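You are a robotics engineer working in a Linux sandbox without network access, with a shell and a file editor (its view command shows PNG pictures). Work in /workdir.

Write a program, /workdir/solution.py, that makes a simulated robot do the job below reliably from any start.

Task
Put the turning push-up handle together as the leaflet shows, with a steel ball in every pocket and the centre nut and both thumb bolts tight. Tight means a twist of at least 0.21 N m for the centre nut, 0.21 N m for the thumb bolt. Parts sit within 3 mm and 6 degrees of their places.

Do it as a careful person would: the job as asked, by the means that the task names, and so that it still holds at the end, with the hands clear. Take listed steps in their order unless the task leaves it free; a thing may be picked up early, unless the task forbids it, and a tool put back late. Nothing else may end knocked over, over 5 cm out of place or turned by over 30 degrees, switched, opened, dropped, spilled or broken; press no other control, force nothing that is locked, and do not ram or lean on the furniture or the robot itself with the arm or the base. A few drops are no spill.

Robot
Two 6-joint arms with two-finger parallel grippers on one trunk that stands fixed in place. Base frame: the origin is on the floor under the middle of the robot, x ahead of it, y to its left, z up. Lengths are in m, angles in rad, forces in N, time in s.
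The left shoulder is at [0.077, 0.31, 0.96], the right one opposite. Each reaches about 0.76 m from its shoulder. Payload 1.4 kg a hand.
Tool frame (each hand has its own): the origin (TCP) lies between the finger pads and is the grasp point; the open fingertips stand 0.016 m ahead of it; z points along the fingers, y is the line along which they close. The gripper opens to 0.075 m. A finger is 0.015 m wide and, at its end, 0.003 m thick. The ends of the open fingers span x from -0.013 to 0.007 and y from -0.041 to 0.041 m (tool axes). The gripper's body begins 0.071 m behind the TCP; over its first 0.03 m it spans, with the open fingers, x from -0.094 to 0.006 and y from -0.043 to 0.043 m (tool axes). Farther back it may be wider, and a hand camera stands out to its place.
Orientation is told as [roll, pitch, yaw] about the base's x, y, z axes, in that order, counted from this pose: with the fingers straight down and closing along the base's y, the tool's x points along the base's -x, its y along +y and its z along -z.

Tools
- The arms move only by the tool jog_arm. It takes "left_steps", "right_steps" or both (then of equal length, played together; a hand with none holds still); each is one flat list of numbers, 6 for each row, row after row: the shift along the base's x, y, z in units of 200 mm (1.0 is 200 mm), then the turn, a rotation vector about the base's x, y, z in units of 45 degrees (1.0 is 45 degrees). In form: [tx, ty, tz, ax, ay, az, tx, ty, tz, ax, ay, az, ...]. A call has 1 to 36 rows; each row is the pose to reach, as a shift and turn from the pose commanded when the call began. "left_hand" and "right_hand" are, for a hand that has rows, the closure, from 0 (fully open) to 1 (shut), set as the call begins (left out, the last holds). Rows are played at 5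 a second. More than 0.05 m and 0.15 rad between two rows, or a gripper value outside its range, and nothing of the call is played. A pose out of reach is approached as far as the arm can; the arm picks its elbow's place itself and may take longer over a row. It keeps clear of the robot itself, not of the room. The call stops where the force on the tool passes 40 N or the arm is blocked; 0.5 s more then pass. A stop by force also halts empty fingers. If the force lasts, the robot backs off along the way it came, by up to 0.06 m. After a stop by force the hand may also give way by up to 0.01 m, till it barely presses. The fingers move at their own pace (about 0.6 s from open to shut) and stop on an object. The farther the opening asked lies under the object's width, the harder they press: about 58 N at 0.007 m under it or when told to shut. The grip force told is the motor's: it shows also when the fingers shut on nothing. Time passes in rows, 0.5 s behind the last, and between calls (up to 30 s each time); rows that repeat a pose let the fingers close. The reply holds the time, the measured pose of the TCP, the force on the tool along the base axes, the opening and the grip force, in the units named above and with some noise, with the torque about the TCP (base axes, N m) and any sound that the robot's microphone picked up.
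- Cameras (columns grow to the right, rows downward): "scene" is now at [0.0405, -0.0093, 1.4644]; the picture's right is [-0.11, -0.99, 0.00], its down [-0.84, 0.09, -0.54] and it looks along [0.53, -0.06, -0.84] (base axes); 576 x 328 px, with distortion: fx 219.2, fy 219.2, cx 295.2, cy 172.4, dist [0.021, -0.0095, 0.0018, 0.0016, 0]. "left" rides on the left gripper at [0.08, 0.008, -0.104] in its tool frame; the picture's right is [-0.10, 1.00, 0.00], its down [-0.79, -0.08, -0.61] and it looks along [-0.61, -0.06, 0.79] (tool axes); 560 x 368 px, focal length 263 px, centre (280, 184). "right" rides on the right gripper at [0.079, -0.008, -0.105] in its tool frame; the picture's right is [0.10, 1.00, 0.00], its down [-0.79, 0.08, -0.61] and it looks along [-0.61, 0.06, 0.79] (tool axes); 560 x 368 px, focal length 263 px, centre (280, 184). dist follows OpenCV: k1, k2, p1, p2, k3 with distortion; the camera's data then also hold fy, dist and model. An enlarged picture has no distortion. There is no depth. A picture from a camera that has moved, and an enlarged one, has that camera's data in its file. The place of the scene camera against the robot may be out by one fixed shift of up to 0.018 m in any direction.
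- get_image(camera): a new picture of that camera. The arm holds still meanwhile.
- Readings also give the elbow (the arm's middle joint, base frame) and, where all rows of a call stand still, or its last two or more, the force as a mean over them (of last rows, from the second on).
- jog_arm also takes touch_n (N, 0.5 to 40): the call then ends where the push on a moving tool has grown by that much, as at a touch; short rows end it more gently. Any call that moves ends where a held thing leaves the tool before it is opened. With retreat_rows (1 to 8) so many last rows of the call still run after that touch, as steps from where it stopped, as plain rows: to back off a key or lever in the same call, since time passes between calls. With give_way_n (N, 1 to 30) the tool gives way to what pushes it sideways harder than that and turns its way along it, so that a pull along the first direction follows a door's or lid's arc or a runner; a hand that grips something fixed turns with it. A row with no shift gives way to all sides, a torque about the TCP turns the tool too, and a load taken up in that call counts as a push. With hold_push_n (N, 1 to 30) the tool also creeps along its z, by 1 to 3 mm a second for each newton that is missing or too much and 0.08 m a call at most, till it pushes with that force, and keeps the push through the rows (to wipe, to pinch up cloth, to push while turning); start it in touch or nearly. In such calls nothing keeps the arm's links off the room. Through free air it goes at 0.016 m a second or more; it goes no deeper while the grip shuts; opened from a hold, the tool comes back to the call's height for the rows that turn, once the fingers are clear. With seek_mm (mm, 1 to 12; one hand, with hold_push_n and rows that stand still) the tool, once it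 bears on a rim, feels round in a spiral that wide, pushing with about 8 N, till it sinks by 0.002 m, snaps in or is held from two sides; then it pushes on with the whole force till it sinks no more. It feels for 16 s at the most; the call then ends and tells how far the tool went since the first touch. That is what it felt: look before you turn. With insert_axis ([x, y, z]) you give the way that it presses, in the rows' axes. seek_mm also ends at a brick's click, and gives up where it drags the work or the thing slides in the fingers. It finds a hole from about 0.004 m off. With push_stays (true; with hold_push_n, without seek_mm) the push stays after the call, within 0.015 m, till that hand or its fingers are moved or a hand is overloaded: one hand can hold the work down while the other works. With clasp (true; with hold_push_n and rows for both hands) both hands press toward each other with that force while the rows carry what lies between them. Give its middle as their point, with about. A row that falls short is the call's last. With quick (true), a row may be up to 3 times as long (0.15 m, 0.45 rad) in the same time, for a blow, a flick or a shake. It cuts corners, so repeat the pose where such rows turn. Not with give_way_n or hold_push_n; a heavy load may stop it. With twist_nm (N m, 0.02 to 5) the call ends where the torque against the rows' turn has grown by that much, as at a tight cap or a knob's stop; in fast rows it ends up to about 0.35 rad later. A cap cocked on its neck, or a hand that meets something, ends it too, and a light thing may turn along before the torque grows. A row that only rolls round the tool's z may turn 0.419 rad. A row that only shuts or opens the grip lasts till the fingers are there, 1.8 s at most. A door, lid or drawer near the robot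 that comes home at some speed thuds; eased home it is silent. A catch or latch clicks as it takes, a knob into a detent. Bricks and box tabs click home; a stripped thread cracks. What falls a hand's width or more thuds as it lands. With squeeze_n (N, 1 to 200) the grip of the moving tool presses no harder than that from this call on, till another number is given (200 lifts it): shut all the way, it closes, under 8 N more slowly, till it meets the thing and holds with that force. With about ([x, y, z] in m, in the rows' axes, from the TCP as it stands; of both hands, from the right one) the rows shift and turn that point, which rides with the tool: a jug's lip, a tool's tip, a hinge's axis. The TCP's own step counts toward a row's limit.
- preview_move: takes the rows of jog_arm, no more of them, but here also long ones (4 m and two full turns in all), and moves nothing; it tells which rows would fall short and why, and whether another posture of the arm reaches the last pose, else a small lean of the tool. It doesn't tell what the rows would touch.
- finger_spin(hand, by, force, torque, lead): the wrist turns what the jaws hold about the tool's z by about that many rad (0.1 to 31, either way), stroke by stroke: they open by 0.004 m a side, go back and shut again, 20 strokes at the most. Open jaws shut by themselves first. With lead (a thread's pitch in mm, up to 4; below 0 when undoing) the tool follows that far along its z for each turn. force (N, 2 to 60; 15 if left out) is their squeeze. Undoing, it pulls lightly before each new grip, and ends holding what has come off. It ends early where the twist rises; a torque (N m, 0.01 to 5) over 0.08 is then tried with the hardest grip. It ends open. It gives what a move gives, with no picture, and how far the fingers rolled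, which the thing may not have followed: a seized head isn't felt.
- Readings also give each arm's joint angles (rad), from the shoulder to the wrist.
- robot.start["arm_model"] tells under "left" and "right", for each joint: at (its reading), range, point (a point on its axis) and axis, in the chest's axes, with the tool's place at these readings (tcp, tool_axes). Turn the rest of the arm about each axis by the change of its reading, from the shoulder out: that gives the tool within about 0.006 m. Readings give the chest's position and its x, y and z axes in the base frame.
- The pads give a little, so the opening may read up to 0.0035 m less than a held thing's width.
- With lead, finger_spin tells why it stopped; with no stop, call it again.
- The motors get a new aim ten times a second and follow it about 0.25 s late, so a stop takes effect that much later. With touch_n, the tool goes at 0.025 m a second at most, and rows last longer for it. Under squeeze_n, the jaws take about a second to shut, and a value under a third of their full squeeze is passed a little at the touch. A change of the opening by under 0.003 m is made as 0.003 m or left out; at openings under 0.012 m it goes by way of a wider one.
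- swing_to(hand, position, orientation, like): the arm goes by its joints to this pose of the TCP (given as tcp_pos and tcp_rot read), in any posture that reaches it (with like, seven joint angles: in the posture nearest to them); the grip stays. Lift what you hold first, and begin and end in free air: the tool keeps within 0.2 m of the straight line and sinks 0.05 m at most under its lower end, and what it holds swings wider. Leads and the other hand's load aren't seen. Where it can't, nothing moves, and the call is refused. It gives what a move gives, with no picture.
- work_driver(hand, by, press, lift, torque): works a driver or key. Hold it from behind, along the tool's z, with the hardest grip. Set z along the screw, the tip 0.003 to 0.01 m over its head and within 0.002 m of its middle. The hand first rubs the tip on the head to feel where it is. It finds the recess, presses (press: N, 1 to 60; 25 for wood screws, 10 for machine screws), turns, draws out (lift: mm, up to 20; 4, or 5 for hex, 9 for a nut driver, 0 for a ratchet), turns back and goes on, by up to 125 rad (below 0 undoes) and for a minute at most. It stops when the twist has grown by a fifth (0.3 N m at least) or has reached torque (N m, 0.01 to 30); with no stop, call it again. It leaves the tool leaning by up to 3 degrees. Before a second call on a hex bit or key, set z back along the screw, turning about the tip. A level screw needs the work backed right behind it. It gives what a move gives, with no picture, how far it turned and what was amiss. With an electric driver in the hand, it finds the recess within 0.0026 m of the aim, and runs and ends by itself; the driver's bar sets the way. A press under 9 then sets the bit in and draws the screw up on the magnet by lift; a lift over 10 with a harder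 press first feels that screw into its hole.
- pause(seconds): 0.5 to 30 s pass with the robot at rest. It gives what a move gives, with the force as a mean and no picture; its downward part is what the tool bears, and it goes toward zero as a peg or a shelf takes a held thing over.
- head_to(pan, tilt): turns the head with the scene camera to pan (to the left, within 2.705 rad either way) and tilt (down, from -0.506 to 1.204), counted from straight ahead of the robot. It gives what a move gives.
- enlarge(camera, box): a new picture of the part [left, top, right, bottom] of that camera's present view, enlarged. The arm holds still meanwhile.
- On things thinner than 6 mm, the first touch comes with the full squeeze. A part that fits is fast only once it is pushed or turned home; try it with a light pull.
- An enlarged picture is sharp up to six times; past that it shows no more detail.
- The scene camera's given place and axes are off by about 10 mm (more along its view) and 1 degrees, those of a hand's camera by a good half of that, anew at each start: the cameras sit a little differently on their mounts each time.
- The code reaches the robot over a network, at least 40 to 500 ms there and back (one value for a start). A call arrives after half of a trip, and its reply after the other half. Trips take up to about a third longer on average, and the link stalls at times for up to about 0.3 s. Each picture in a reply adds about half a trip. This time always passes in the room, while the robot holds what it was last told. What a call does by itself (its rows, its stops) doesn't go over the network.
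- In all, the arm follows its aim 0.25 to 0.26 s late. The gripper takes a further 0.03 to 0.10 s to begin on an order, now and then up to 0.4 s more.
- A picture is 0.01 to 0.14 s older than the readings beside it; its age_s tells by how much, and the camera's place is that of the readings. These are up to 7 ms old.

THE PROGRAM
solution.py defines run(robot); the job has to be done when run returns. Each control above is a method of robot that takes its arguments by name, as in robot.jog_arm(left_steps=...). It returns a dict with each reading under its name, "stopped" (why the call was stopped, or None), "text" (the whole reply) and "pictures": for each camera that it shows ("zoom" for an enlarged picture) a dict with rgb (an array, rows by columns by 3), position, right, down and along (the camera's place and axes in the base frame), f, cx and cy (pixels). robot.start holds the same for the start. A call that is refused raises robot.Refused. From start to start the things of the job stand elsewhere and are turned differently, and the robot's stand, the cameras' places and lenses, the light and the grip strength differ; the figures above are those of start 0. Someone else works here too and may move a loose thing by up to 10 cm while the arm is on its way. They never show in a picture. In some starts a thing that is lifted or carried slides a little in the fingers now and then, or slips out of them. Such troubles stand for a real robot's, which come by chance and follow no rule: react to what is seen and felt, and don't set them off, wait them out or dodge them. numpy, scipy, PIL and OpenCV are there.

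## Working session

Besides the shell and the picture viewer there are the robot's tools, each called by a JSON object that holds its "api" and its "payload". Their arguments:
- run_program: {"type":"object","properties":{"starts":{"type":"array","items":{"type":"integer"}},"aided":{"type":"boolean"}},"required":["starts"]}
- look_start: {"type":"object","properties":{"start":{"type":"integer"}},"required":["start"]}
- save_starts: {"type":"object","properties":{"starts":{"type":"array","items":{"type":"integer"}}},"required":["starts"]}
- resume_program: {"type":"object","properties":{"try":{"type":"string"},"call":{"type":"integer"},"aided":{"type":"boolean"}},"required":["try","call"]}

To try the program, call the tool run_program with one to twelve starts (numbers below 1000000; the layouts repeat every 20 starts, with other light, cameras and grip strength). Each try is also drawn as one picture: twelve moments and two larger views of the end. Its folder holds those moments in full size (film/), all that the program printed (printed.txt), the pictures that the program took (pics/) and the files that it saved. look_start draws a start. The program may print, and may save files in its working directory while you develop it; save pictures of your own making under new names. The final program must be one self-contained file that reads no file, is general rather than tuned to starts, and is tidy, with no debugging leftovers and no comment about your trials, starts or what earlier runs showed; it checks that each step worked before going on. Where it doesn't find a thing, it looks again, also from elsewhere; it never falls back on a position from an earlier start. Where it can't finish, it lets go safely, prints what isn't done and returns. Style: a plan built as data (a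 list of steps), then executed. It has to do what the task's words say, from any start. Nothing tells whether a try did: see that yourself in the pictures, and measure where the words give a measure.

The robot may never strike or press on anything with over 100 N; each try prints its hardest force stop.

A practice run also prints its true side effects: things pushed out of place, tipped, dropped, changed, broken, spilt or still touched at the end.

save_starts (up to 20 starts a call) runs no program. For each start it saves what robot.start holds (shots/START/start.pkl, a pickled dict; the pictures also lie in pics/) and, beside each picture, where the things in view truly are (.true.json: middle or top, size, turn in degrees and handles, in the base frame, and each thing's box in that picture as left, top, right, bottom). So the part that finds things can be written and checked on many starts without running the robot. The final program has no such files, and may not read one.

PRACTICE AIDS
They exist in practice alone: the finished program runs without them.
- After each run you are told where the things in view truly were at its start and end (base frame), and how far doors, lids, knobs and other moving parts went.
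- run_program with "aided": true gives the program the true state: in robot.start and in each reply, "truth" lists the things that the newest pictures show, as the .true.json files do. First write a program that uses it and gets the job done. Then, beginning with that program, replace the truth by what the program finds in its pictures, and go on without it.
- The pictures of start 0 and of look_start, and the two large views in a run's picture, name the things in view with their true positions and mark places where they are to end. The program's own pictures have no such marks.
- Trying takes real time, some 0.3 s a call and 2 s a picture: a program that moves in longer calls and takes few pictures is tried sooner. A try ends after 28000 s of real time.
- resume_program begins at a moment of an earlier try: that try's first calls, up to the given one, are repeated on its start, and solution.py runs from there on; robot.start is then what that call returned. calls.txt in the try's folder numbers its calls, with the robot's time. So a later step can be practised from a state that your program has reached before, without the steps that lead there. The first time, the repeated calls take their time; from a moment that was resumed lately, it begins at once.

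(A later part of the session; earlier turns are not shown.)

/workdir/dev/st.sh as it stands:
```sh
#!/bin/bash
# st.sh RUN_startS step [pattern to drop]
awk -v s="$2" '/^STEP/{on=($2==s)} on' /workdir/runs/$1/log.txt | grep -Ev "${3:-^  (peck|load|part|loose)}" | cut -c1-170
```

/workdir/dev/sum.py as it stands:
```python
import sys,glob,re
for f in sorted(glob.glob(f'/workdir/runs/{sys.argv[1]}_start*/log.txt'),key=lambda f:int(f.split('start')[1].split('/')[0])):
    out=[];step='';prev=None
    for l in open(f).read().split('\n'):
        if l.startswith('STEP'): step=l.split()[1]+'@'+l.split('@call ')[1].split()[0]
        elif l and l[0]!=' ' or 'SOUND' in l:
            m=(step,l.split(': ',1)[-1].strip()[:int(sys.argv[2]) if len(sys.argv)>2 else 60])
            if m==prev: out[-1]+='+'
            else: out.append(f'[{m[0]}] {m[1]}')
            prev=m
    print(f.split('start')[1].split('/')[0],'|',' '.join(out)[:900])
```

{"api": "run_program", "payload": {"starts": [0,12,14,15,16,17,18,19,7,8,11,2], "aided": true}}

```text
start 0: the program ran to its end; ended at 2644 s after 1313 calls; force stops 0; side effects: none; picture: runs/056_start0/film.png
truly, at the start (base frame, m): handle base middle [0.496, -0.056, 0.767], turned -178.0 degrees; steel ball middle [0.523, 0.119, 0.748], turned -114.0 degrees; steel ball middle [0.511, 0.298, 0.748], turned -3.0 degrees; steel ball middle [0.358, 0.175, 0.748], turned 97.0 degrees; steel ball middle [0.592, 0.349, 0.748], turned -9.0 degrees; steel ball middle [0.381, -0.101, 0.748], turned -12.0 degrees; bronze bush middle [0.564, 0.273, 0.753], turned -140.0 degrees; turning disc middle [0.393, -0.304, 0.753], turned -101.0 degrees; grip bar middle [0.69, -0.342, 0.756], turned 179.0 degrees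; upright middle [0.359, 0.226, 0.77], turned -38.0 degrees; upright middle [0.372, 0.315, 0.77], turned -49.0 degrees; centre nut middle [0.546, 0.215, 0.748], turned 9.0 degrees; thumb bolt middle [0.535, -0.245, 0.749], turned -174.0 degrees; thumb bolt middle [0.703, -0.183, 0.749], turned 167.0 degrees; pencil middle [0.42, 0.7, 0.964], turned -100.0 degrees; top accessory chest drawer middle [0.465, 0.82, 0.863], slid to 0.0 (shut 0.0, open 0.375)
truly, at the end (base frame, m): handle base middle [0.495, -0.057, 0.767], turned -179.0 degrees; steel ball middle [0.469, -0.012, 0.76], turned -152.0 degrees; steel ball middle [0.443, -0.056, 0.76], turned -28.0 degrees; steel ball middle [0.468, -0.101, 0.76], turned -92.0 degrees; bronze bush middle [0.494, -0.057, 0.765], turned 170.0 degrees; turning disc middle [0.494, -0.057, 0.781], turned -172.0 degrees; grip bar middle [0.494, -0.057, 0.848], turned -172.0 degrees; upright middle [0.439, -0.065, 0.816], turned -101.0 degrees; upright middle [0.548, -0.049, 0.815], turned -109.0 degrees; thumb bolt middle [0.439, -0.064, 0.826], turned 75.0 degrees; thumb bolt middle [0.548, -0.049, 0.826], turned -178.0 degrees; pencil middle [0.42, 0.7, 0.964], turned -100.0 degrees; yellow plug middle [0.405, -0.611, 0.747], turned 1.0 degrees; green plug middle [0.477, -0.641, 0.747], turned 1.0 degrees
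truly, parts that move: top accessory chest drawer slides from 0 (shut) to 375 (open) mm: 0 at the start, 0 to 0 on the way, 0 at the end
['DONE @call 1313 t=3641']

start 12: the program ran to its end; ended at 2245 s after 1203 calls; force stops 0; side effects: none; picture: runs/056_start12/film.png
truly, at the start (base frame, m): handle base middle [0.454, -0.061, 0.767], turned -90.0 degrees; steel ball middle [0.317, 0.249, 0.748], turned -94.0 degrees; steel ball middle [0.478, 0.122, 0.748], turned -163.0 degrees; steel ball middle [0.512, 0.239, 0.748], turned 46.0 degrees; steel ball middle [0.348, 0.2, 0.748], turned 169.0 degrees; steel ball middle [0.375, 0.276, 0.748], turned -38.0 degrees; steel ball middle [0.308, -0.042, 0.748], turned 82.0 degrees; bronze bush middle [0.421, 0.294, 0.753], turned 73.0 degrees; turning disc middle [0.443, -0.234, 0.753], turned -89.0 degrees; grip bar middle [0.451, -0.372, 0.756], turned 174.0 degrees; upright middle [0.443, 0.165, 0.77], turned 130.0 degrees; upright middle [0.459, 0.076, 0.77], turned -23.0 degrees; centre nut middle [0.324, 0.019, 0.748], turned -47.0 degrees; thumb bolt middle [0.651, -0.241, 0.749], turned -61.0 degrees; thumb bolt middle [0.371, -0.441, 0.749], turned -49.0 degrees; pencil middle [0.37, 0.65, 0.964], turned -100.0 degrees
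truly, at the end (base frame, m): handle base middle [0.455, -0.058, 0.767], turned -95.0 degrees; steel ball middle [0.413, -0.027, 0.76], turned -65.0 degrees; steel ball middle [0.497, -0.089, 0.76], turned -5.0 degrees; steel ball middle [0.407, -0.079, 0.76], turned -115.0 degrees; steel ball middle [0.461, -0.007, 0.76], turned 15.0 degrees; bronze bush middle [0.455, -0.058, 0.765], turned 20.0 degrees; turning disc middle [0.455, -0.058, 0.781], turned -165.0 degrees; grip bar middle [0.455, -0.058, 0.848], turned -166.0 degrees; upright middle [0.401, -0.072, 0.815], turned 78.0 degrees; upright middle [0.508, -0.044, 0.815], turned -58.0 degrees; centre nut middle [0.455, -0.058, 0.786], turned -63.0 degrees; thumb bolt middle [0.402, -0.072, 0.826], turned 168.0 degrees; thumb bolt middle [0.508, -0.044, 0.826], turned 88.0 degrees; pencil middle [0.37, 0.65, 0.964], turned -100.0 degrees; yellow plug middle [0.355, -0.661, 0.747], turned 1.0 degrees; top accessory chest drawer middle [0.415, 0.77, 0.863], slid to 0.0 (shut 0.0, open 0.375)
truly, parts that move: top accessory chest drawer slides from 0 (shut) to 375 (open) mm: 0 at the start, 0 to 0 on the way, 0 at the end
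['DONE @call 1203 t=3171']

start 14: the program ran to its end; ended at 2588 s after 1285 calls; force stops 0; side effects: none; picture: runs/056_start14/film.png
truly, at the start (base frame, m): handle base middle [0.442, 0.117, 0.767], turned -100.0 degrees; steel ball middle [0.304, 0.242, 0.748], turned -46.0 degrees; steel ball middle [0.304, 0.106, 0.748], turned 41.0 degrees; steel ball middle [0.361, 0.397, 0.748], turned 6.0 degrees; steel ball middle [0.325, 0.447, 0.748], turned 136.0 degrees; steel ball middle [0.425, 0.534, 0.748], turned -6.0 degrees; steel ball middle [0.355, 0.236, 0.748], turned -48.0 degrees; bronze bush middle [0.417, 0.42, 0.753], turned 64.0 degrees; turning disc middle [0.436, -0.086, 0.753], turned 3.0 degrees; grip bar middle [0.63, -0.032, 0.757], turned -18.0 degrees; upright middle [0.314, 0.192, 0.77], turned -120.0 degrees; upright middle [0.533, 0.392, 0.77], turned -72.0 degrees; centre nut middle [0.494, 0.278, 0.748], turned -42.0 degrees; thumb bolt middle [0.595, -0.166, 0.756], turned -56.0 degrees; thumb bolt middle [0.499, -0.28, 0.749], turned 146.0 degrees; yellow plug middle [0.355, -0.461, 0.747], turned 1.0 degrees
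truly, at the end (base frame, m): handle base middle [0.443, 0.12, 0.767], turned -102.0 degrees; steel ball middle [0.431, 0.069, 0.76], turned -87.0 degrees; steel ball middle [0.405, 0.155, 0.76], turned 44.0 degrees; steel ball middle [0.455, 0.17, 0.76], turned -32.0 degrees; steel ball middle [0.493, 0.134, 0.76], turned 129.0 degrees; steel ball middle [0.48, 0.083, 0.76], turned 25.0 degrees; steel ball middle [0.393, 0.105, 0.76], turned -86.0 degrees; bronze bush middle [0.443, 0.12, 0.765], turned 23.0 degrees; turning disc middle [0.443, 0.12, 0.781], turned 17.0 degrees; grip bar middle [0.443, 0.12, 0.848], turned 17.0 degrees; upright middle [0.495, 0.136, 0.815], turned -122.0 degrees; upright middle [0.39, 0.104, 0.815], turned 158.0 degrees; centre nut middle [0.443, 0.12, 0.786], turned -50.0 degrees; thumb bolt middle [0.391, 0.104, 0.826], turned 110.0 degrees; thumb bolt middle [0.496, 0.136, 0.826], turned 43.0 degrees; yellow plug middle [0.355, -0.461, 0.747], turned 1.0 degrees
["put the bar on the uprights: the bar isn't where it was seen", 'DONE @call 1285 t=3445']

start 15: the program ran to its end; ended at 1692 s after 797 calls; force stops 1, the hardest at 53 N; side effects: push grip is still touched; picture: runs/056_start15/film.png
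truly, at the start (base frame, m): handle base middle [0.495, 0.04, 0.767], turned 110.0 degrees; steel ball middle [0.56, 0.323, 0.748], turned 122.0 degrees; steel ball middle [0.472, 0.51, 0.748], turned 116.0 degrees; steel ball middle [0.51, 0.251, 0.748], turned -4.0 degrees; steel ball middle [0.535, 0.202, 0.748], turned 92.0 degrees; steel ball middle [0.564, 0.245, 0.748], turned 29.0 degrees; steel ball middle [0.392, 0.371, 0.748], turned -113.0 degrees; bronze bush middle [0.378, 0.179, 0.753], turned -42.0 degrees; turning disc middle [0.422, -0.161, 0.753], turned -179.0 degrees; grip bar middle [0.702, -0.014, 0.756], turned -168.0 degrees; upright middle [0.518, 0.399, 0.77], turned 178.0 degrees; upright middle [0.574, 0.442, 0.77], turned 10.0 degrees; centre nut middle [0.419, 0.462, 0.748], turned -149.0 degrees; thumb bolt middle [0.534, -0.217, 0.749], turned 139.0 degrees; thumb bolt middle [0.696, -0.291, 0.749], turned -23.0 degrees; leaflet middle [0.704, 0.261, 0.882], turned -93.0 degrees
truly, at the end (base frame, m): handle base middle [0.524, 0.096, 0.767], turned 112.0 degrees; steel ball middle [0.492, 0.057, 0.76], turned 81.0 degrees; steel ball middle [0.575, 0.087, 0.76], turned 82.0 degrees; steel ball middle [0.506, 0.145, 0.76], turned 26.0 degrees; steel ball middle [0.474, 0.105, 0.76], turned -170.0 degrees; steel ball middle [0.542, 0.048, 0.76], turned 3.0 degrees; steel ball middle [0.557, 0.136, 0.76], turned -35.0 degrees; bronze bush middle [0.525, 0.097, 0.765], turned 66.0 degrees; turning disc middle [0.525, 0.097, 0.781], turned -171.0 degrees; grip bar middle [0.523, 0.085, 0.834], turned -157.0 degrees; upright middle [0.58, 0.105, 0.815], turned 142.0 degrees; centre nut middle [0.524, 0.096, 0.786], turned -57.0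 degrees; thumb bolt middle [0.534, -0.217, 0.749], turned 139.0 degrees; thumb bolt middle [0.696, -0.291, 0.749], turned -23.0 degrees; leaflet middle [0.704, 0.261, 0.882], turned -93.0 degrees; yellow plug middle [0.405, -0.511, 0.747], turned 1.0 degrees
["put the bar on the uprights: a place is out of the left arm's reach", "put the bar on the uprights: a place is out of the left arm's reach", 'FAILED 17 put the bar on the uprights', "safe a place is out of the left arm's reach"]

start 16: the program ran to its end; ended at 2405 s after 1307 calls; force stops 0; side effects: none; picture: runs/056_start16/film.png
truly, at the start (base frame, m): handle base middle [0.471, -0.042, 0.767], turned -7.0 degrees; steel ball middle [0.359, 0.374, 0.748], turned -29.0 degrees; steel ball middle [0.456, 0.392, 0.748], turned 18.0 degrees; steel ball middle [0.349, -0.009, 0.748], turned -17.0 degrees; steel ball middle [0.509, 0.277, 0.748], turned -162.0 degrees; steel ball middle [0.366, 0.111, 0.748], turned -143.0 degrees; bronze bush middle [0.547, 0.174, 0.753], turned -21.0 degrees; turning disc middle [0.424, -0.267, 0.753], turned -80.0 degrees; upright middle [0.585, 0.131, 0.77], turned -24.0 degrees; upright middle [0.353, 0.224, 0.77], turned -130.0 degrees; centre nut middle [0.458, 0.292, 0.748], turned 108.0 degrees; thumb bolt middle [0.543, -0.442, 0.752], turned 70.0 degrees; thumb bolt middle [0.521, -0.236, 0.753], turned -128.0 degrees; pencil middle [0.42, 0.7, 0.964], turned -100.0 degrees; top accessory chest drawer middle [0.465, 0.82, 0.863], slid to 0.0 (shut 0.0, open 0.375); second accessory chest drawer middle [0.465, 0.82, 0.755], slid to 0.0 (shut 0.0, open 0.375)
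truly, at the end (base frame, m): handle base middle [0.467, -0.041, 0.767], turned -12.0 degrees; steel ball middle [0.452, 0.009, 0.76], turned 169.0 degrees; steel ball middle [0.432, -0.079, 0.76], turned -126.0 degrees; steel ball middle [0.417, -0.029, 0.76], turned 111.0 degrees; bronze bush middle [0.468, -0.041, 0.765], turned -55.0 degrees; turning disc middle [0.467, -0.042, 0.781], turned -10.0 degrees; grip bar middle [0.467, -0.042, 0.848], turned 170.0 degrees; upright middle [0.521, -0.052, 0.815], turned -78.0 degrees; upright middle [0.414, -0.033, 0.815], turned 58.0 degrees; centre nut middle [0.467, -0.041, 0.786], turned 63.0 degrees; thumb bolt middle [0.413, -0.032, 0.826], turned -129.0 degrees; thumb bolt middle [0.521, -0.052, 0.826], turned -51.0 degrees; pencil middle [0.42, 0.7, 0.964], turned -100.0 degrees; yellow plug middle [0.405, -0.611, 0.747], turned 1.0 degrees; green plug middle [0.477, -0.641, 0.747], turned 1.0 degrees
truly, parts that move: top accessory chest drawer slides from 0 (shut) to 375 (open) mm: 0 at the start, 0 to 0 on the way, 0 at the end; second accessory chest drawer slides from 0 (shut) to 375 (open) mm: 0 at the start, 0 to 0 on the way, 0 at the end
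['DONE @call 1307 t=3393']

start 17: the program ran to its end; ended at 2441 s after 1195 calls; force stops 0; side effects: none; picture: runs/056_start17/film.png
truly, at the start (base frame, m): handle base middle [0.461, -0.063, 0.767], turned -87.0 degrees; steel ball middle [0.478, 0.127, 0.748], turned 115.0 degrees; steel ball middle [0.474, 0.062, 0.748], turned -159.0 degrees; steel ball middle [0.527, 0.149, 0.748], turned 7.0 degrees; steel ball middle [0.386, 0.064, 0.756], turned -36.0 degrees; steel ball middle [0.331, -0.251, 0.748], turned 59.0 degrees; steel ball middle [0.388, 0.229, 0.748], turned 122.0 degrees; bronze bush middle [0.305, -0.103, 0.753], turned -6.0 degrees; turning disc middle [0.45, -0.266, 0.753], turned -3.0 degrees; grip bar middle [0.395, -0.436, 0.756], turned -61.0 degrees; upright middle [0.329, 0.254, 0.77], turned -131.0 degrees; upright middle [0.453, 0.265, 0.77], turned 100.0 degrees; centre nut middle [0.523, 0.317, 0.748], turned -56.0 degrees; thumb bolt middle [0.622, -0.425, 0.749], turned -27.0 degrees; thumb bolt middle [0.671, -0.32, 0.749], turned -16.0 degrees; pencil middle [0.37, 0.65, 0.964], turned -100.0 degrees
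truly, at the end (base frame, m): handle base middle [0.458, -0.063, 0.767], turned -95.0 degrees; steel ball middle [0.464, -0.012, 0.76], turned -11.0 degrees; steel ball middle [0.411, -0.084, 0.76], turned 148.0 degrees; steel ball middle [0.453, -0.115, 0.76], turned -30.0 degrees; steel ball middle [0.416, -0.033, 0.76], turned -6.0 degrees; turning disc middle [0.457, -0.064, 0.781], turned 8.0 degrees; grip bar middle [0.457, -0.065, 0.848], turned 9.0 degrees; upright middle [0.403, -0.072, 0.815], turned 62.0 degrees; centre nut middle [0.458, -0.063, 0.786], turned -133.0 degrees; thumb bolt middle [0.512, -0.057, 0.826], turned 83.0 degrees; thumb bolt middle [0.403, -0.072, 0.826], turned -114.0 degrees; pencil middle [0.37, 0.65, 0.964], turned -100.0 degrees; yellow plug middle [0.355, -0.661, 0.747], turned 1.0 degrees; top accessory chest drawer middle [0.415, 0.77, 0.863], slid to 0.0 (shut 0.0, open 0.375); green plug middle [0.427, -0.691, 0.747], turned 1.0 degrees
truly, parts that move: top accessory chest drawer slides from 0 (shut) to 375 (open) mm: 0 at the start, 0 to 0 on the way, 0 at the end
['tighten the second bolt: the fingers missed the bolt', 'DONE @call 1195 t=3300']

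start 18: the program ran to its end; ended at 1419 s after 798 calls; force stops 0; side effects: none; picture: runs/056_start18/film.png
truly, at the start (base frame, m): handle base middle [0.519, 0.073, 0.767], turned -91.0 degrees; steel ball middle [0.558, 0.495, 0.748], turned 78.0 degrees; steel ball middle [0.426, 0.42, 0.748], turned -99.0 degrees; steel ball middle [0.472, 0.311, 0.756], turned 117.0 degrees; bronze bush middle [0.531, 0.262, 0.753], turned -94.0 degrees; turning disc middle [0.433, -0.127, 0.753], turned 78.0 degrees; grip bar middle [0.644, -0.286, 0.756], turned 84.0 degrees; upright middle [0.577, 0.344, 0.77], turned 153.0 degrees; upright middle [0.515, 0.403, 0.77], turned 95.0 degrees; centre nut middle [0.416, 0.364, 0.748], turned 143.0 degrees; thumb bolt middle [0.718, -0.175, 0.749], turned -102.0 degrees; thumb bolt middle [0.662, -0.102, 0.751], turned 120.0 degrees; yellow plug middle [0.405, -0.511, 0.747], turned 1.0 degrees; pencil middle [0.42, 0.8, 0.964], turned -100.0 degrees; green plug middle [0.477, -0.541, 0.747], turned 1.0 degrees; top accessory chest drawer middle [0.465, 0.92, 0.863], slid to 0.0 (shut 0.0, open 0.375)
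truly, at the end (base frame, m): handle base middle [0.518, 0.075, 0.767], turned -90.0 degrees; steel ball middle [0.517, 0.023, 0.76], turned 25.0 degrees; steel ball middle [0.518, 0.128, 0.76], turned 124.0 degrees; steel ball middle [0.563, 0.049, 0.76], turned 55.0 degrees; bronze bush middle [0.518, 0.075, 0.765], turned -114.0 degrees; turning disc middle [0.518, 0.075, 0.781], turned 179.0 degrees; grip bar middle [0.644, -0.286, 0.756], turned 84.0 degrees; upright middle [0.573, 0.074, 0.815], turned 139.0 degrees; upright middle [0.463, 0.075, 0.815], turned 51.0 degrees; centre nut middle [0.518, 0.075, 0.786], turned 82.0 degrees; thumb bolt middle [0.718, -0.175, 0.749], turned -102.0 degrees; thumb bolt middle [0.662, -0.102, 0.751], turned 120.0 degrees; yellow plug middle [0.405, -0.511, 0.747], turned 1.0 degrees; green plug middle [0.477, -0.541, 0.747], turned 1.0 degrees; pencil middle [0.42, 0.8, 0.964], turned -100.0 degrees
truly, parts that move: top accessory chest drawer slides from 0 (shut) to 375 (open) mm: 0 at the start, 0 to 0 on the way, 0 at the end
["put the bar on the uprights: the bar isn't where it was seen", "put the bar on the uprights: the bar isn't where it was seen", "put the bar on the uprights: the bar isn't where it was seen", 'FAILED 17 put the bar on the uprights']

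start 19: the program ran to its end; ended at 2625 s after 1512 calls; force stops 0; side effects: none; picture: runs/056_start19/film.png
truly, at the start (base frame, m): handle base middle [0.48, 0.075, 0.767], turned -90.0 degrees; steel ball middle [0.434, 0.436, 0.748], turned -57.0 degrees; steel ball middle [0.452, -0.092, 0.748], turned -82.0 degrees; steel ball middle [0.498, 0.193, 0.748], turned -39.0 degrees; steel ball middle [0.338, 0.033, 0.748], turned -104.0 degrees; steel ball middle [0.53, 0.379, 0.748], turned -58.0 degrees; bronze bush middle [0.624, -0.066, 0.753], turned -108.0 degrees; turning disc middle [0.387, -0.225, 0.753], turned 5.0 degrees; grip bar middle [0.66, -0.289, 0.756], turned -61.0 degrees; upright middle [0.366, 0.142, 0.77], turned 173.0 degrees; upright middle [0.354, 0.374, 0.77], turned 26.0 degrees; centre nut middle [0.315, 0.101, 0.748], turned -127.0 degrees; thumb bolt middle [0.665, -0.147, 0.749], turned 5.0 degrees; thumb bolt middle [0.532, -0.328, 0.749], turned 141.0 degrees; yellow plug middle [0.355, -0.511, 0.747], turned 1.0 degrees; green plug middle [0.427, -0.541, 0.747], turned 1.0 degrees
truly, at the end (base frame, m): handle base middle [0.478, 0.085, 0.767], turned -98.0 degrees; steel ball middle [0.527, 0.103, 0.76], turned 137.0 degrees; steel ball middle [0.469, 0.034, 0.76], turned -130.0 degrees; steel ball middle [0.437, 0.118, 0.76], turned -68.0 degrees; steel ball middle [0.486, 0.136, 0.76], turned -95.0 degrees; steel ball middle [0.429, 0.066, 0.76], turned -178.0 degrees; turning disc middle [0.478, 0.086, 0.781], turned -22.0 degrees; grip bar middle [0.478, 0.086, 0.848], turned -22.0 degrees; upright middle [0.426, 0.106, 0.815], turned 149.0 degrees; upright middle [0.529, 0.066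, 0.815], turned -34.0 degrees; centre nut middle [0.478, 0.085, 0.786], turned 177.0 degrees; thumb bolt middle [0.529, 0.066, 0.826], turned 115.0 degrees; thumb bolt middle [0.427, 0.107, 0.826], turned -47.0 degrees; yellow plug middle [0.355, -0.511, 0.747], turned 1.0 degrees; green plug middle [0.427, -0.541, 0.747], turned 1.0 degrees; blue plug middle [0.463, -0.661, 0.747], turned 1.0 degrees
["put the first bolt in: the bolt doesn't sit in its place", 'DONE @call 1512 t=3936']

start 7: the program ran to its end; ended at 2925 s after 1668 calls; force stops 0; side effects: none; picture: runs/056_start7/film.png
truly, at the start (base frame, m): handle base middle [0.416, 0.116, 0.767], turned -86.0 degrees; steel ball middle [0.432, 0.268, 0.748], turned -80.0 degrees; steel ball middle [0.333, 0.275, 0.756], turned -145.0 degrees; steel ball middle [0.35, 0.437, 0.748], turned 130.0 degrees; steel ball middle [0.28, 0.045, 0.748], turned -142.0 degrees; steel ball middle [0.433, 0.388, 0.748], turned 173.0 degrees; steel ball middle [0.479, 0.318, 0.748], turned 116.0 degrees; bronze bush middle [0.281, 0.178, 0.753], turned -100.0 degrees; turning disc middle [0.331, -0.091, 0.753], turned -89.0 degrees; grip bar middle [0.596, -0.149, 0.756], turned -38.0 degrees; upright middle [0.472, 0.36, 0.77], turned 69.0 degrees; upright middle [0.474, 0.267, 0.77], turned -37.0 degrees; centre nut middle [0.416, 0.487, 0.748], turned -71.0 degrees; thumb bolt middle [0.568, -0.265, 0.749], turned -49.0 degrees; thumb bolt middle [0.316, -0.257, 0.749], turned -85.0 degrees; yellow plug middle [0.305, -0.461, 0.747], turned 1.0 degrees
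truly, at the end (base frame, m): handle base middle [0.414, 0.122, 0.767], turned -89.0 degrees; steel ball middle [0.413, 0.07, 0.76], turned -124.0 degrees; steel ball middle [0.369, 0.096, 0.76], turned 178.0 degrees; steel ball middle [0.415, 0.174, 0.76], turned 73.0 degrees; steel ball middle [0.46, 0.147, 0.76], turned -128.0 degrees; steel ball middle [0.369, 0.148, 0.76], turned 99.0 degrees; steel ball middle [0.459, 0.095, 0.76], turned -17.0 degrees; bronze bush middle [0.414, 0.122, 0.765], turned -98.0 degrees; turning disc middle [0.414, 0.121, 0.781], turned 2.0 degrees; grip bar middle [0.414, 0.122, 0.848], turned 1.0 degrees; upright middle [0.358, 0.12, 0.815], turned -39.0 degrees; upright middle [0.469, 0.123, 0.815], turned -74.0 degrees; centre nut middle [0.414, 0.122, 0.786], turned -165.0 degrees; thumb bolt middle [0.359, 0.12, 0.826], turned 109.0 degrees; thumb bolt middle [0.469, 0.123, 0.826], turned -152.0 degrees; yellow plug middle [0.305, -0.461, 0.747], turned 1.0 degrees
["put a ball into pocket 6: the ball isn't where it was seen", "put the bar on the uprights: the bar doesn't go onto the uprights", "put the second bolt in: the left arm didn't get through a move (stoppe", 'DONE @call 1668 t=4286']

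start 8: the program ran to its end; ended at 1528 s after 735 calls; force stops 0; side effects: none; picture: runs/056_start8/film.png
truly, at the start (base frame, m): handle base middle [0.53, 0.125, 0.767], turned -90.0 degrees; steel ball middle [0.385, 0.246, 0.748], turned 41.0 degrees; steel ball middle [0.477, 0.542, 0.748], turned -57.0 degrees; bronze bush middle [0.394, 0.164, 0.753], turned 142.0 degrees; turning disc middle [0.408, -0.085, 0.753], turned -76.0 degrees; grip bar middle [0.691, -0.225, 0.756], turned -125.0 degrees; upright middle [0.362, 0.441, 0.77], turned 114.0 degrees; upright middle [0.445, 0.418, 0.77], turned 177.0 degrees; centre nut middle [0.464, 0.474, 0.748], turned 172.0 degrees; thumb bolt middle [0.529, -0.165, 0.749], turned 139.0 degrees; thumb bolt middle [0.712, -0.019, 0.749], turned -126.0 degrees; yellow plug middle [0.405, -0.461, 0.747], turned 1.0 degrees; green plug middle [0.477, -0.491, 0.747], turned 1.0 degrees; pencil middle [0.42, 0.85, 0.964], turned -100.0 degrees; blue plug middle [0.513, -0.611, 0.747], turned 1.0 degrees; top accessory chest drawer middle [0.465, 0.97, 0.863], slid to 0.0 (shut 0.0, open 0.375)
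truly, at the end (base frame, m): handle base middle [0.527, 0.129, 0.767], turned -92.0 degrees; steel ball middle [0.529, 0.182, 0.76], turned -71.0 degrees; steel ball middle [0.525, 0.078, 0.76], turned 50.0 degrees; bronze bush middle [0.527, 0.129, 0.765], turned 36.0 degrees; turning disc middle [0.526, 0.129, 0.781], turned 29.0 degrees; grip bar middle [0.739, -0.151, 0.756], turned -122.0 degrees; upright middle [0.477, 0.103, 0.815], turned -8.0 degrees; upright middle [0.575, 0.155, 0.815], turned 142.0 degrees; centre nut middle [0.527, 0.129, 0.786], turned -20.0 degrees; thumb bolt middle [0.529, -0.165, 0.749], turned 139.0 degrees; thumb bolt middle [0.448, -0.263, 0.749], turned -128.0 degrees; yellow plug middle [0.405, -0.461, 0.747], turned 1.0 degrees; green plug middle [0.477, -0.491, 0.747], turned 1.0 degrees; blue plug middle [0.513, -0.611, 0.747], turned 1.0 degrees
truly, parts that move: top accessory chest drawer slides from 0 (shut) to 375 (open) mm: 0 at the start, 0 to 0 on the way, 0 at the end
["put the bar on the uprights: the bar isn't where it was seen", "put the bar on the uprights: the bar isn't where it was seen", "put the bar on the uprights: the bar isn't where it was seen", 'FAILED 17 put the bar on the uprights']

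start 11: the program ran to its end; ended at 2950 s after 1499 calls; force stops 0; side effects: none; picture: runs/056_start11/film.png
truly, at the start (base frame, m): handle base middle [0.531, 0.071, 0.767], turned 133.0 degrees; steel ball middle [0.495, 0.379, 0.748], turned 57.0 degrees; steel ball middle [0.404, 0.277, 0.748], turned -160.0 degrees; steel ball middle [0.558, 0.295, 0.748], turned 1.0 degrees; steel ball middle [0.498, 0.243, 0.756], turned -152.0 degrees; bronze bush middle [0.557, 0.393, 0.753], turned 150.0 degrees; turning disc middle [0.484, -0.193, 0.753], turned 76.0 degrees; upright middle [0.462, 0.43, 0.77], turned -117.0 degrees; upright middle [0.402, 0.4, 0.77], turned 50.0 degrees; centre nut middle [0.589, 0.341, 0.748], turned -129.0 degrees; thumb bolt middle [0.48, -0.345, 0.749], turned -52.0 degrees; thumb bolt middle [0.593, -0.339, 0.749], turned -136.0 degrees; pencil middle [0.47, 0.8, 0.964], turned -100.0 degrees; top accessory chest drawer middle [0.515, 0.92, 0.863], slid to 0.0 (shut 0.0, open 0.375)
truly, at the end (base frame, m): handle base middle [0.5, 0.12, 0.767], turned 131.0 degrees; steel ball middle [0.551, 0.129, 0.76], turned -80.0 degrees; steel ball middle [0.482, 0.071, 0.76], turned -115.0 degrees; turning disc middle [0.499, 0.121, 0.781], turned -2.0 degrees; grip bar middle [0.5, 0.12, 0.848], turned -1.0 degrees; upright middle [0.444, 0.123, 0.815], turned 111.0 degrees; upright middle [0.554, 0.12, 0.815], turned -138.0 degrees; centre nut middle [0.5, 0.12, 0.786], turned -169.0 degrees; thumb bolt middle [0.554, 0.119, 0.826], turned 178.0 degrees; thumb bolt middle [0.444, 0.122, 0.826], turned -176.0 degrees; yellow plug middle [0.455, -0.511, 0.747], turned 1.0 degrees; green plug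 middle [0.527, -0.541, 0.747], turned 1.0 degrees; pencil middle [0.47, 0.8, 0.964], turned -100.0 degrees
truly, parts that move: top accessory chest drawer slides from 0 (shut) to 375 (open) mm: 0 at the start, 0 to 0 on the way, 0 at the end
['calibrate the arms: the left arm could not be calibrated on the base', 'DONE @call 1499 t=4168']

start 2: the program ran to its end; ended at 2326 s after 1219 calls; force stops 0; side effects: none; picture: runs/056_start2/film.png
truly, at the start (base frame, m): handle base middle [0.455, 0.057, 0.767], turned -74.0 degrees; steel ball middle [0.47, 0.503, 0.748], turned -82.0 degrees; steel ball middle [0.352, 0.233, 0.748], turned 127.0 degrees; steel ball middle [0.594, 0.238, 0.748], turned 42.0 degrees; steel ball middle [0.399, 0.18, 0.748], turned 175.0 degrees; steel ball middle [0.525, 0.211, 0.748], turned -28.0 degrees; bronze bush middle [0.584, 0.081, 0.753], turned 44.0 degrees; turning disc middle [0.43, -0.138, 0.753], turned -87.0 degrees; grip bar middle [0.575, -0.171, 0.756], turned 105.0 degrees; upright middle [0.47, 0.439, 0.77], turned -94.0 degrees; upright middle [0.44, 0.398, 0.77], turned -174.0 degrees; centre nut middle [0.528, 0.255, 0.748], turned 0.0 degrees; thumb bolt middle [0.487, -0.33, 0.749], turned -100.0 degrees; thumb bolt middle [0.721, -0.068, 0.749], turned -22.0 degrees; yellow plug middle [0.405, -0.511, 0.747], turned 1.0 degrees; green plug middle [0.477, -0.541, 0.747], turned 1.0 degrees
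truly, at the end (base frame, m): handle base middle [0.452, 0.066, 0.767], turned -80.0 degrees; steel ball middle [0.403, 0.085, 0.76], turned -125.0 degrees; steel ball middle [0.444, 0.117, 0.76], turned 104.0 degrees; steel ball middle [0.5, 0.047, 0.76], turned 8.0 degrees; steel ball middle [0.492, 0.098, 0.76], turned 99.0 degrees; steel ball middle [0.411, 0.033, 0.76], turned -143.0 degrees; bronze bush middle [0.451, 0.066, 0.765], turned 27.0 degrees; turning disc middle [0.451, 0.066, 0.781], turned -44.0 degrees; grip bar middle [0.451, 0.067, 0.848], turned -44.0 degrees; upright middle [0.412, 0.104, 0.815], turned -161.0 degrees; upright middle [0.492, 0.028, 0.815], turned 16.0 degrees; centre nut middle [0.452, 0.066, 0.786], turned -46.0 degrees; thumb bolt middle [0.491, 0.028, 0.826], turned -169.0 degrees; thumb bolt middle [0.412, 0.104, 0.826], turned 112.0 degrees; yellow plug middle [0.405, -0.511, 0.747], turned 1.0 degrees; green plug middle [0.477, -0.541, 0.747], turned 1.0 degrees
['DONE @call 1219 t=3125']
```

```bash
cd /workdir; python dev/sum.py 056 150 | head -80
```

```text
0 | [25@1312] DONE @call 1313 t=3641
2 | [25@1218] DONE @call 1219 t=3125
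7 | [8@204] the ball isn't where it was seen [17@658] the bar doesn't go onto the uprights [19@1139] the left arm didn't get through a move (stopped in row 6 (left hand): the held thing left the tool; the commanded pose is now the measured one) [25@1667] DONE @call 1668 t=4286
8 | [17@590] the bar isn't where it was seen++++++ [17@590] FAILED 17 put the bar on the uprights
11 | [1@17] the left arm could not be calibrated on the base [25@1498] DONE @call 1499 t=4168
12 | [25@1202] DONE @call 1203 t=3171
14 | [17@633] the bar isn't where it was seen [25@1284] DONE @call 1285 t=3445
15 | [1@17] the left arm could not be calibrated on the base [17@706] the left arm didn't get through a move (stopped in row 16 (left hand): the force on the tool passed its limit at 53 N (the readings are from after the [17@706] a place is out of the left arm's reach+++++ [17@706] FAILED 17 put the bar on the uprights [17@706] safe a place is out of the left arm's reach
16 | [25@1306] DONE @call 1307 t=3393
17 | [23@910] the fingers missed the bolt [25@1194] DONE @call 1195 t=3300
18 | [17@633] the bar isn't where it was seen++++++ [17@633] FAILED 17 put the bar on the uprights
19 | [18@753] the bolt doesn't sit in its place [25@1511] DONE @call 1512 t=3936
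```

```bash
cd /workdir; for s in 8 18 14; do echo "== $s"; bash dev/st.sh 056_start$s 17 'peck|TRUTH' | cut -c1-190 | head -40; done
```

```text
== 8
STEP 17 put the bar on the uprights @call 590 t=1475
 take bar [ 0.68  -0.214  0.756] right cost 2.63 [34, 34] [30. 41.] 0
  loose bar 0.34 217 [  22.6   24.1    4.8  -75.1 -120.4  -44.1]
put the bar on the uprights: the bar isn't where it was seen
  survey base [0.518 0.137 0.752] weak {} missing [] built 12
 take bar [ 0.73  -0.142  0.756] right cost 4.86 [48, 45] [30. 41.] 0
  loose bar 0.51 274 [ -0.4  -6.4   2.5 -24.2 -42.3 -69.5]
  loose bar 0.37 354 [  -4.6   -5.1    2.1 -123.  -198.9   59.7]
put the bar on the uprights: the bar isn't where it was seen
  survey base [0.518 0.137 0.752] weak {} missing [] built 12
 take bar [ 0.73  -0.143  0.756] right cost 8.41 [53, 53] [32. 52.] -20
  loose bar 0.44 302 [  3.8  -1.    1.4  52.6 101.7 -26.8]
put the bar on the uprights: the bar isn't where it was seen
  survey base [0.518 0.137 0.752] weak {} missing [] built 12
 take bar [ 0.73  -0.143  0.756] right cost 7.9 [53, 50] [32.5 43.5] 0
  loose bar 0.48 264 [  1.   -5.4   2.5  87.7 166.7 -76.4]
put the bar on the uprights: the bar isn't where it was seen
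  survey base [0.518 0.137 0.752] weak {} missing [] built 12
 take bar [ 0.73  -0.142  0.756] right cost 9.1 [44, 40] [30. 41.] 0
  loose bar 0.41 223 [   9.5    8.5    1.9 -102.5 -195.   -30.9]
put the bar on the uprights: the bar isn't where it was seen
  survey base [0.518 0.137 0.752] weak {} missing [] built 12
 take bar [ 0.73  -0.142  0.756] right cost 11.13 [55, 53] [32.5 43.5] 0
  loose bar 0.45 263 [  0.4  -5.1   0.1   8.9  20.6 -70.8]
put the bar on the uprights: the bar isn't where it was seen
  survey base [0.518 0.137 0.752] weak {} missing [] built 12
 take bar [ 0.73  -0.143  0.756] right cost 12.05 [55, 53] [30. 41.] 0
  loose bar 0.54 270 [ -1.8  -8.8   2.1  87.2 175.7 -91.7]
  loose bar 0.35 449 [ -1.5  -1.4   0.8 244.9 373.7 -13.6]
put the bar on the uprights: the bar isn't where it was seen
FAILED 17 put the bar on the uprights
== 18
STEP 17 put the bar on the uprights @call 633 t=1441
 take bar [ 0.617 -0.27   0.801] right cost 2.69 [41, 40] [32.5 46.5] 0
  loose bar 0.41 254 [  3.7  28.5   3.5  11.7  67.6 107.7]
put the bar on the uprights: the bar isn't where it was seen
  survey base [0.533 0.077 0.752] weak {'bar': 0.23} missing [] built 12
 take bar [ 0.659 -0.238  0.756] right cost 1.77 [20, 0] [32.5 43.5] 0
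  loose bar 0.43 199 [  2.6  18.9   0.4  -0.7 124.4 -31.2]
put the bar on the uprights: the bar isn't where it was seen
  survey base [0.533 0.077 0.752] weak {'bar': 0.07} missing ['bar'] built 12
  look round [0.46 0.19 0.74] [('bar', 0.28, True), ('bar', 0.18, False), ('bar', 0.17, False), ('bar', 0.06, False)]
 take bar [0.392 0.03  0.756] left cost 5.76 [10, 40] [30. 41.] 0
  loose bar 0.12 202 [  14.4   -8.4    0.2  -33.4 -184.9   41.7]
put the bar on the uprights: the bar isn't where it was seen
  survey base [0.533 0.077 0.752] weak {'bar': 0.07} missing ['bar'] built 12
  look round [0.46 0.19 0.74] [('bar', 0.3, True), ('bar', 0.24, False), ('bar', 0.2, False), ('bar', 0.06, False)]
 take bar [ 0.442 -0.3    0.756] right cost 2.22 [10, 10] [30. 41.] 0
  loose bar 0.16 137 [ 10.9  -6.3  -0.3 222.9 359.6 -10.5]
put the bar on the uprights: the bar isn't where it was seen
  survey base [0.533 0.077 0.752] weak {'bar': 0.08} missing ['bar'] built 12
  look round [0.46 0.19 0.74] [('bar', 0.23, True), ('bar', 0.19, False), ('bar', 0.18, False), ('bar', 0.05, False)]
 take bar [0.37  0.024 0.756] left cost 2.67 [10, 20] [30. 41.] 0
  loose bar 0.1 202 [ -3.6 -27.1   1.2  95.5 110.8  91.6]
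put the bar on the uprights: the bar isn't where it was seen
  survey base [0.533 0.077 0.752] weak {'bar': 0.08} missing ['bar'] built 12
  look round [0.46 0.19 0.74] [('bar', 0.28, False), ('bar', 0.23, False), ('bar', 0.17, True), ('bar', 0.06, True)]
  look round [0.502 0.215 0.74 ] [('bar', 0.16, True), ('bar', 0.15, True), ('bar', 0.04, True), ('bar', 0.0, True)]
  look round [0.462 0.376 0.74 ] [('bar', 0.39, True), ('bar', 0.19, False), ('bar', 0.0, False), ('bar', 0.0, False)]
 take bar [0.367 0.241 0.756] left cost 5.48 [10, 70] [32.5 46.5] 0
  loose bar 0.15 227 [  7.4 -24.2   0.5  22.9  75.7 -92.9]
put the bar on the uprights: the bar isn't where it was seen
  survey base [0.533 0.077 0.752] weak {'bar': 0.07} missing ['bar'] built 12
  look round [0.46 0.19 0.74] [('bar', 0.24, False), ('bar', 0.2, True), ('bar', 0.18, True), ('bar', 0.05, True)]
  look round [0.502 0.215 0.74 ] [('bar', 0.17, True), ('bar', 0.16, True), ('bar', 0.02, True), ('bar', 0.0, True)]
  look round [0.462 0.376 0.74 ] [('bar', 0.37, False), ('bar', 0.26, True), ('bar', 0.0, False), ('bar', 0.0, False)]
 take bar [0.532 0.218 0.756] left cost 4.71 [10, 20] [32.5 43.5] 0
  loose bar 0.17 212 [ 25.7 -11.    1.7  -1.2   1.8   4.8]
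put the bar on the uprights: the bar isn't where it was seen
FAILED 17 put the bar on the uprights
== 14
STEP 17 put the bar on the uprights @call 633 t=1469
 take bar [ 0.629 -0.03   0.756] right cost 2.47 [41, 41] [32.5 46.5] 0
  loose bar 0.5 258 [-11.4   3.4   1.2 -48.4  18.7 -10.5]
  loose bar 0.38 331 [   1.9   -3.2    1.2 -156.8   61.    36.6]
put the bar on the uprights: the bar isn't where it was seen
  survey base [0.445 0.118 0.752] weak {} missing [] built 12
 take bar [ 0.629 -0.03   0.756] left cost 2.38 [36, 36] [30. 41.] 0
  loose bar 0.56 293 [ -0.3  -1.4  -1.  -35.9  13.6  26. ]
  loose bar 0.52 370 [ 1.1 -0.8  1.6 11.4 -3.  -1.2]
  load 0.46 235 [   5.7    2.1    2.7 -546.9   61.4   67.3] 0.027
 take bar [0.412 0.466 0.756] left cost 0.18 [0, 0] [32.5 46.5] 0
  loose bar 0.74 233 [   5.8    2.8    1.2 -124.    -5.5   44.8]
  loose bar 0.73 237 [ -7.4   0.2   0.8 -12.4   0.4   2. ]
  load 0.94 210 [  5.3   0.9  -0.  -16.5  67.   -5.9] 0.0317
  load 0.93 211 [ 0.   0.1 -0.2 -1.2 -1.7  0.8] 0.0317
  part disc 0.93 235 [-1.3  0.3 -0.1  1.7  1.4  3.3]
  LOOK bar at [-0.2  1.1 31.3] err fwd/side/up [-0.1  0.2 -0. ] sight 35 tilt 0.6
  pair 0.91 159 [-0.3  1.3  1.8  0.7  0.4  8.6]
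  load 0.95 215 [ 0.   0.  -0.  -2.5 -1.9 -1. ] 0.0324
  load 0.92 215 [ 0.  -0.   0.1  0.7  0.  -0.4] 0.0324
  load 0.95 252 [ -0.1   0.    0.1  23.7 -46.1  -7.1] 0.0324
  load 0.92 215 [  0.1  -0.    0.1 -25.3  41.9   5.2] 0.0324
  bar [ 0.8 -0.3 -2.4] 0.2
  part disc 0.93 229 [-0.3 -1.2 -1.4  0.5  2.1 -9.2]
  part bar 0.95 282 [-0.1  0.2 -0.1  1.3  0.7 10.3]
  CHECK bar 0.95 0.2
```

```bash
cd /workdir; echo "== 15"; bash dev/st.sh 056_start15 17 'peck' | cut -c1-260 | head -60; cat dev/off.py
```

```text
== 15
STEP 17 put the bar on the uprights @call 706 t=1761
 take bar [ 0.701 -0.012  0.756] right cost 4.08 [48, 48] [30. 41.] 0
  loose bar 0.97 267 [ 0.7 -0.4  1.4 -5.3 -4.8 -1.7]
  loose bar 0.9 497 [ 2.  -2.1 -0.  -1.5 -1.7 -3.5]
  load 0.78 326 [  0.1  -0.6  -0.1  -5.4 -27.8  19.6] 0.0282
 take bar [ 0.397 -0.198  0.756] left cost 1.61 [40, 40] [32.5 46.5] 0
  loose bar 0.67 250 [ -9.4   1.1   2.2  40.4 -18.5  46. ]
  loose bar 0.52 270 [   1.3    1.9    0.6 -215.5   94.9   -4.6]
  load 0.57 314 [  -0.4    1.     0.5 -157.9  122.1   -3.9] 0.0314
  load 0.57 300 [   2.1    0.6    0.4 -333.1  -46.8   10.8] 0.0314
  part disc 0.94 184 [ 2.2  3.   0.4  1.8 -0.1  5.4]
  LOOK bar at [-1.4 -5.  33.6] err fwd/side/up [-11.8   0.3   0.3] sight 65 tilt 20.2
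  pair 0.53 305 [ -4.8  -2.3  -2.3   1.2  -0.8 -14.6]
  load 0.6 305 [ -1.9  -0.6  -0.3 -12.3  -7.    4.5] 0.0318
  load 0.58 302 [-0.4 -0.3  0.2 -2.6  0.5 -0.5] 0.0318
  load 0.52 92 [   9.9    1.6    3.3 -843.2 -150.1   74.8] 0.0318
  load 0.58 143 [   9.8    1.8    5.1 -238.6   82.4  102.2] 0.0318
  bar [19.8 -5.8  5.2] 10.8
  load 0.57 241 [ -1.6  -2.2   0.6  19.6 -10.4 -10.3] 0.0312
   ! stopped in row 16 (left hand): the force on the tool passed its limit at 53 N (the readings are from after the stop); the commanded pose is now the measured one stop
put the bar on the uprights: the left arm didn't get through a move (stopped in row 16 (left hand): the force on the tool passed its limit at 53 N (the readings are from 
put the bar on the uprights: a place is out of the left arm's reach
put the bar on the uprights: a place is out of the left arm's reach
put the bar on the uprights: a place is out of the left arm's reach
put the bar on the uprights: a place is out of the left arm's reach
put the bar on the uprights: a place is out of the left arm's reach
put the bar on the uprights: a place is out of the left arm's reach
  TRUTH base[0,0,27] bush[1,1,25] disc[1,1,41] bar[-1,-11,94]t53 upright[56,9,75] upright[-53,1,78]t17 nut[0,0,46]
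FAILED 17 put the bar on the uprights
safe a place is out of the left arm's reach
exec(open('/workdir/dev/rig.py').read())
from PIL import Image
def grid(ims,cols,out='/workdir/pics/m.png'):
    h=max(i.shape[0] for i in ims); w=max(i.shape[1] for i in ims); W=np.zeros((h*((len(ims)+cols-1)//cols),w*cols,3),np.uint8)
    for k,i in enumerate(ims): W[(k//cols)*h:(k//cols)*h+i.shape[0],(k%cols)*w:(k%cols)*w+i.shape[1]]=i
    Image.fromarray(W).save(out)
def draw(v,items,k=1,screens=(),text='',gamma=1):
    im=cv2.resize(v.rgb,None,fx=k,fy=k,interpolation=cv2.INTER_CUBIC)
    if gamma!=1: im=(255*(im/255.)**gamma).astype(np.uint8)
    for i,(sh,T) in enumerate(items):
        P,uv,n=v.trace(sh,T,screens,5)
        for u in uv: cv2.circle(im,tuple(np.round((u+.5)*k-.5).astype(int).tolist()),1 if k>1 else 0,[(0,255,0),(0,255,255),(255,255,0)][i%3],-1)
    if text: cv2.putText(im,text,(4,14),0,0.45,(255,255,0),1)
    return im
def opic(run,name):
    f=f'/workdir/runs/{run}/pics/{name}'; p=json.load(open(f+'.json')); p['rgb']=np.array(Image.open(f+'.png').convert('RGB')); return p
def oarm(st,h):
    a=Arm.__new__(Arm); a.hand=h; a.load=a.grip=a.way=None; a.told_mount=st[h][2]; a.aim=st[h][1]; a.f=263.1; a.frame=np.array([560,368]); a.assume(st[h][0]); return a
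def oview(run,name,a,gap):
    v=View(opic(run,name)); a.read=v.read=v.told@inv(a.told_mount); v.tool=a.tool; v.camera=v.tool@a.mount; v.screens=[(finger_shape(gap)[1],v.tool)]; return v
def ostate(run,name='state.pkl'): return pickle.load(open(f'/workdir/runs/{run}/{name}','rb'))
def names(run): return [os.path.basename(f)[:-4] for f in sorted(glob.glob(f'/workdir/runs/{run}/pics/*.png'),key=lambda f:int(f.split('/')[-1].split('_')[0]))]
def picmap(run,C=None):
    """call number -> picture name"""
    C=C or calls(run); N=[n for n in names(run) if not n.startswith('000')]; out={}; i=0
    for n,(name,k,r) in enumerate(C):
        if n and r.get('pictures'):
            for c,p in r['pictures'].items():
                while i<len(N):
                    j=json.load(open(f'/workdir/runs/{run}/pics/{N[i]}.json')); i+=1
                    if np.allclose(j['position'],p['position']) and abs(j['cx']-p['cx'])<.01 and abs(j['f']-p['f'])<.1: out[n]=N[i-1]; break
    return out
def stepcalls(run):
    return {int(l.split()[1]):int(l.split('@call ')[1].split()[0]) for l in open(f'/workdir/runs/{run}/log.txt') if l.startswith('STEP')}
def cview(run,C,PM,n,bench):
    h=C[n][1]['camera']; a=bench.arms[h=='right']; gap=next(C[m][2][h+'_finger_gap'] for m in range(n,-1,-1) if h+'_finger_gap' in C[m][2])
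    return oview(run,PM[n],a,gap),a
```

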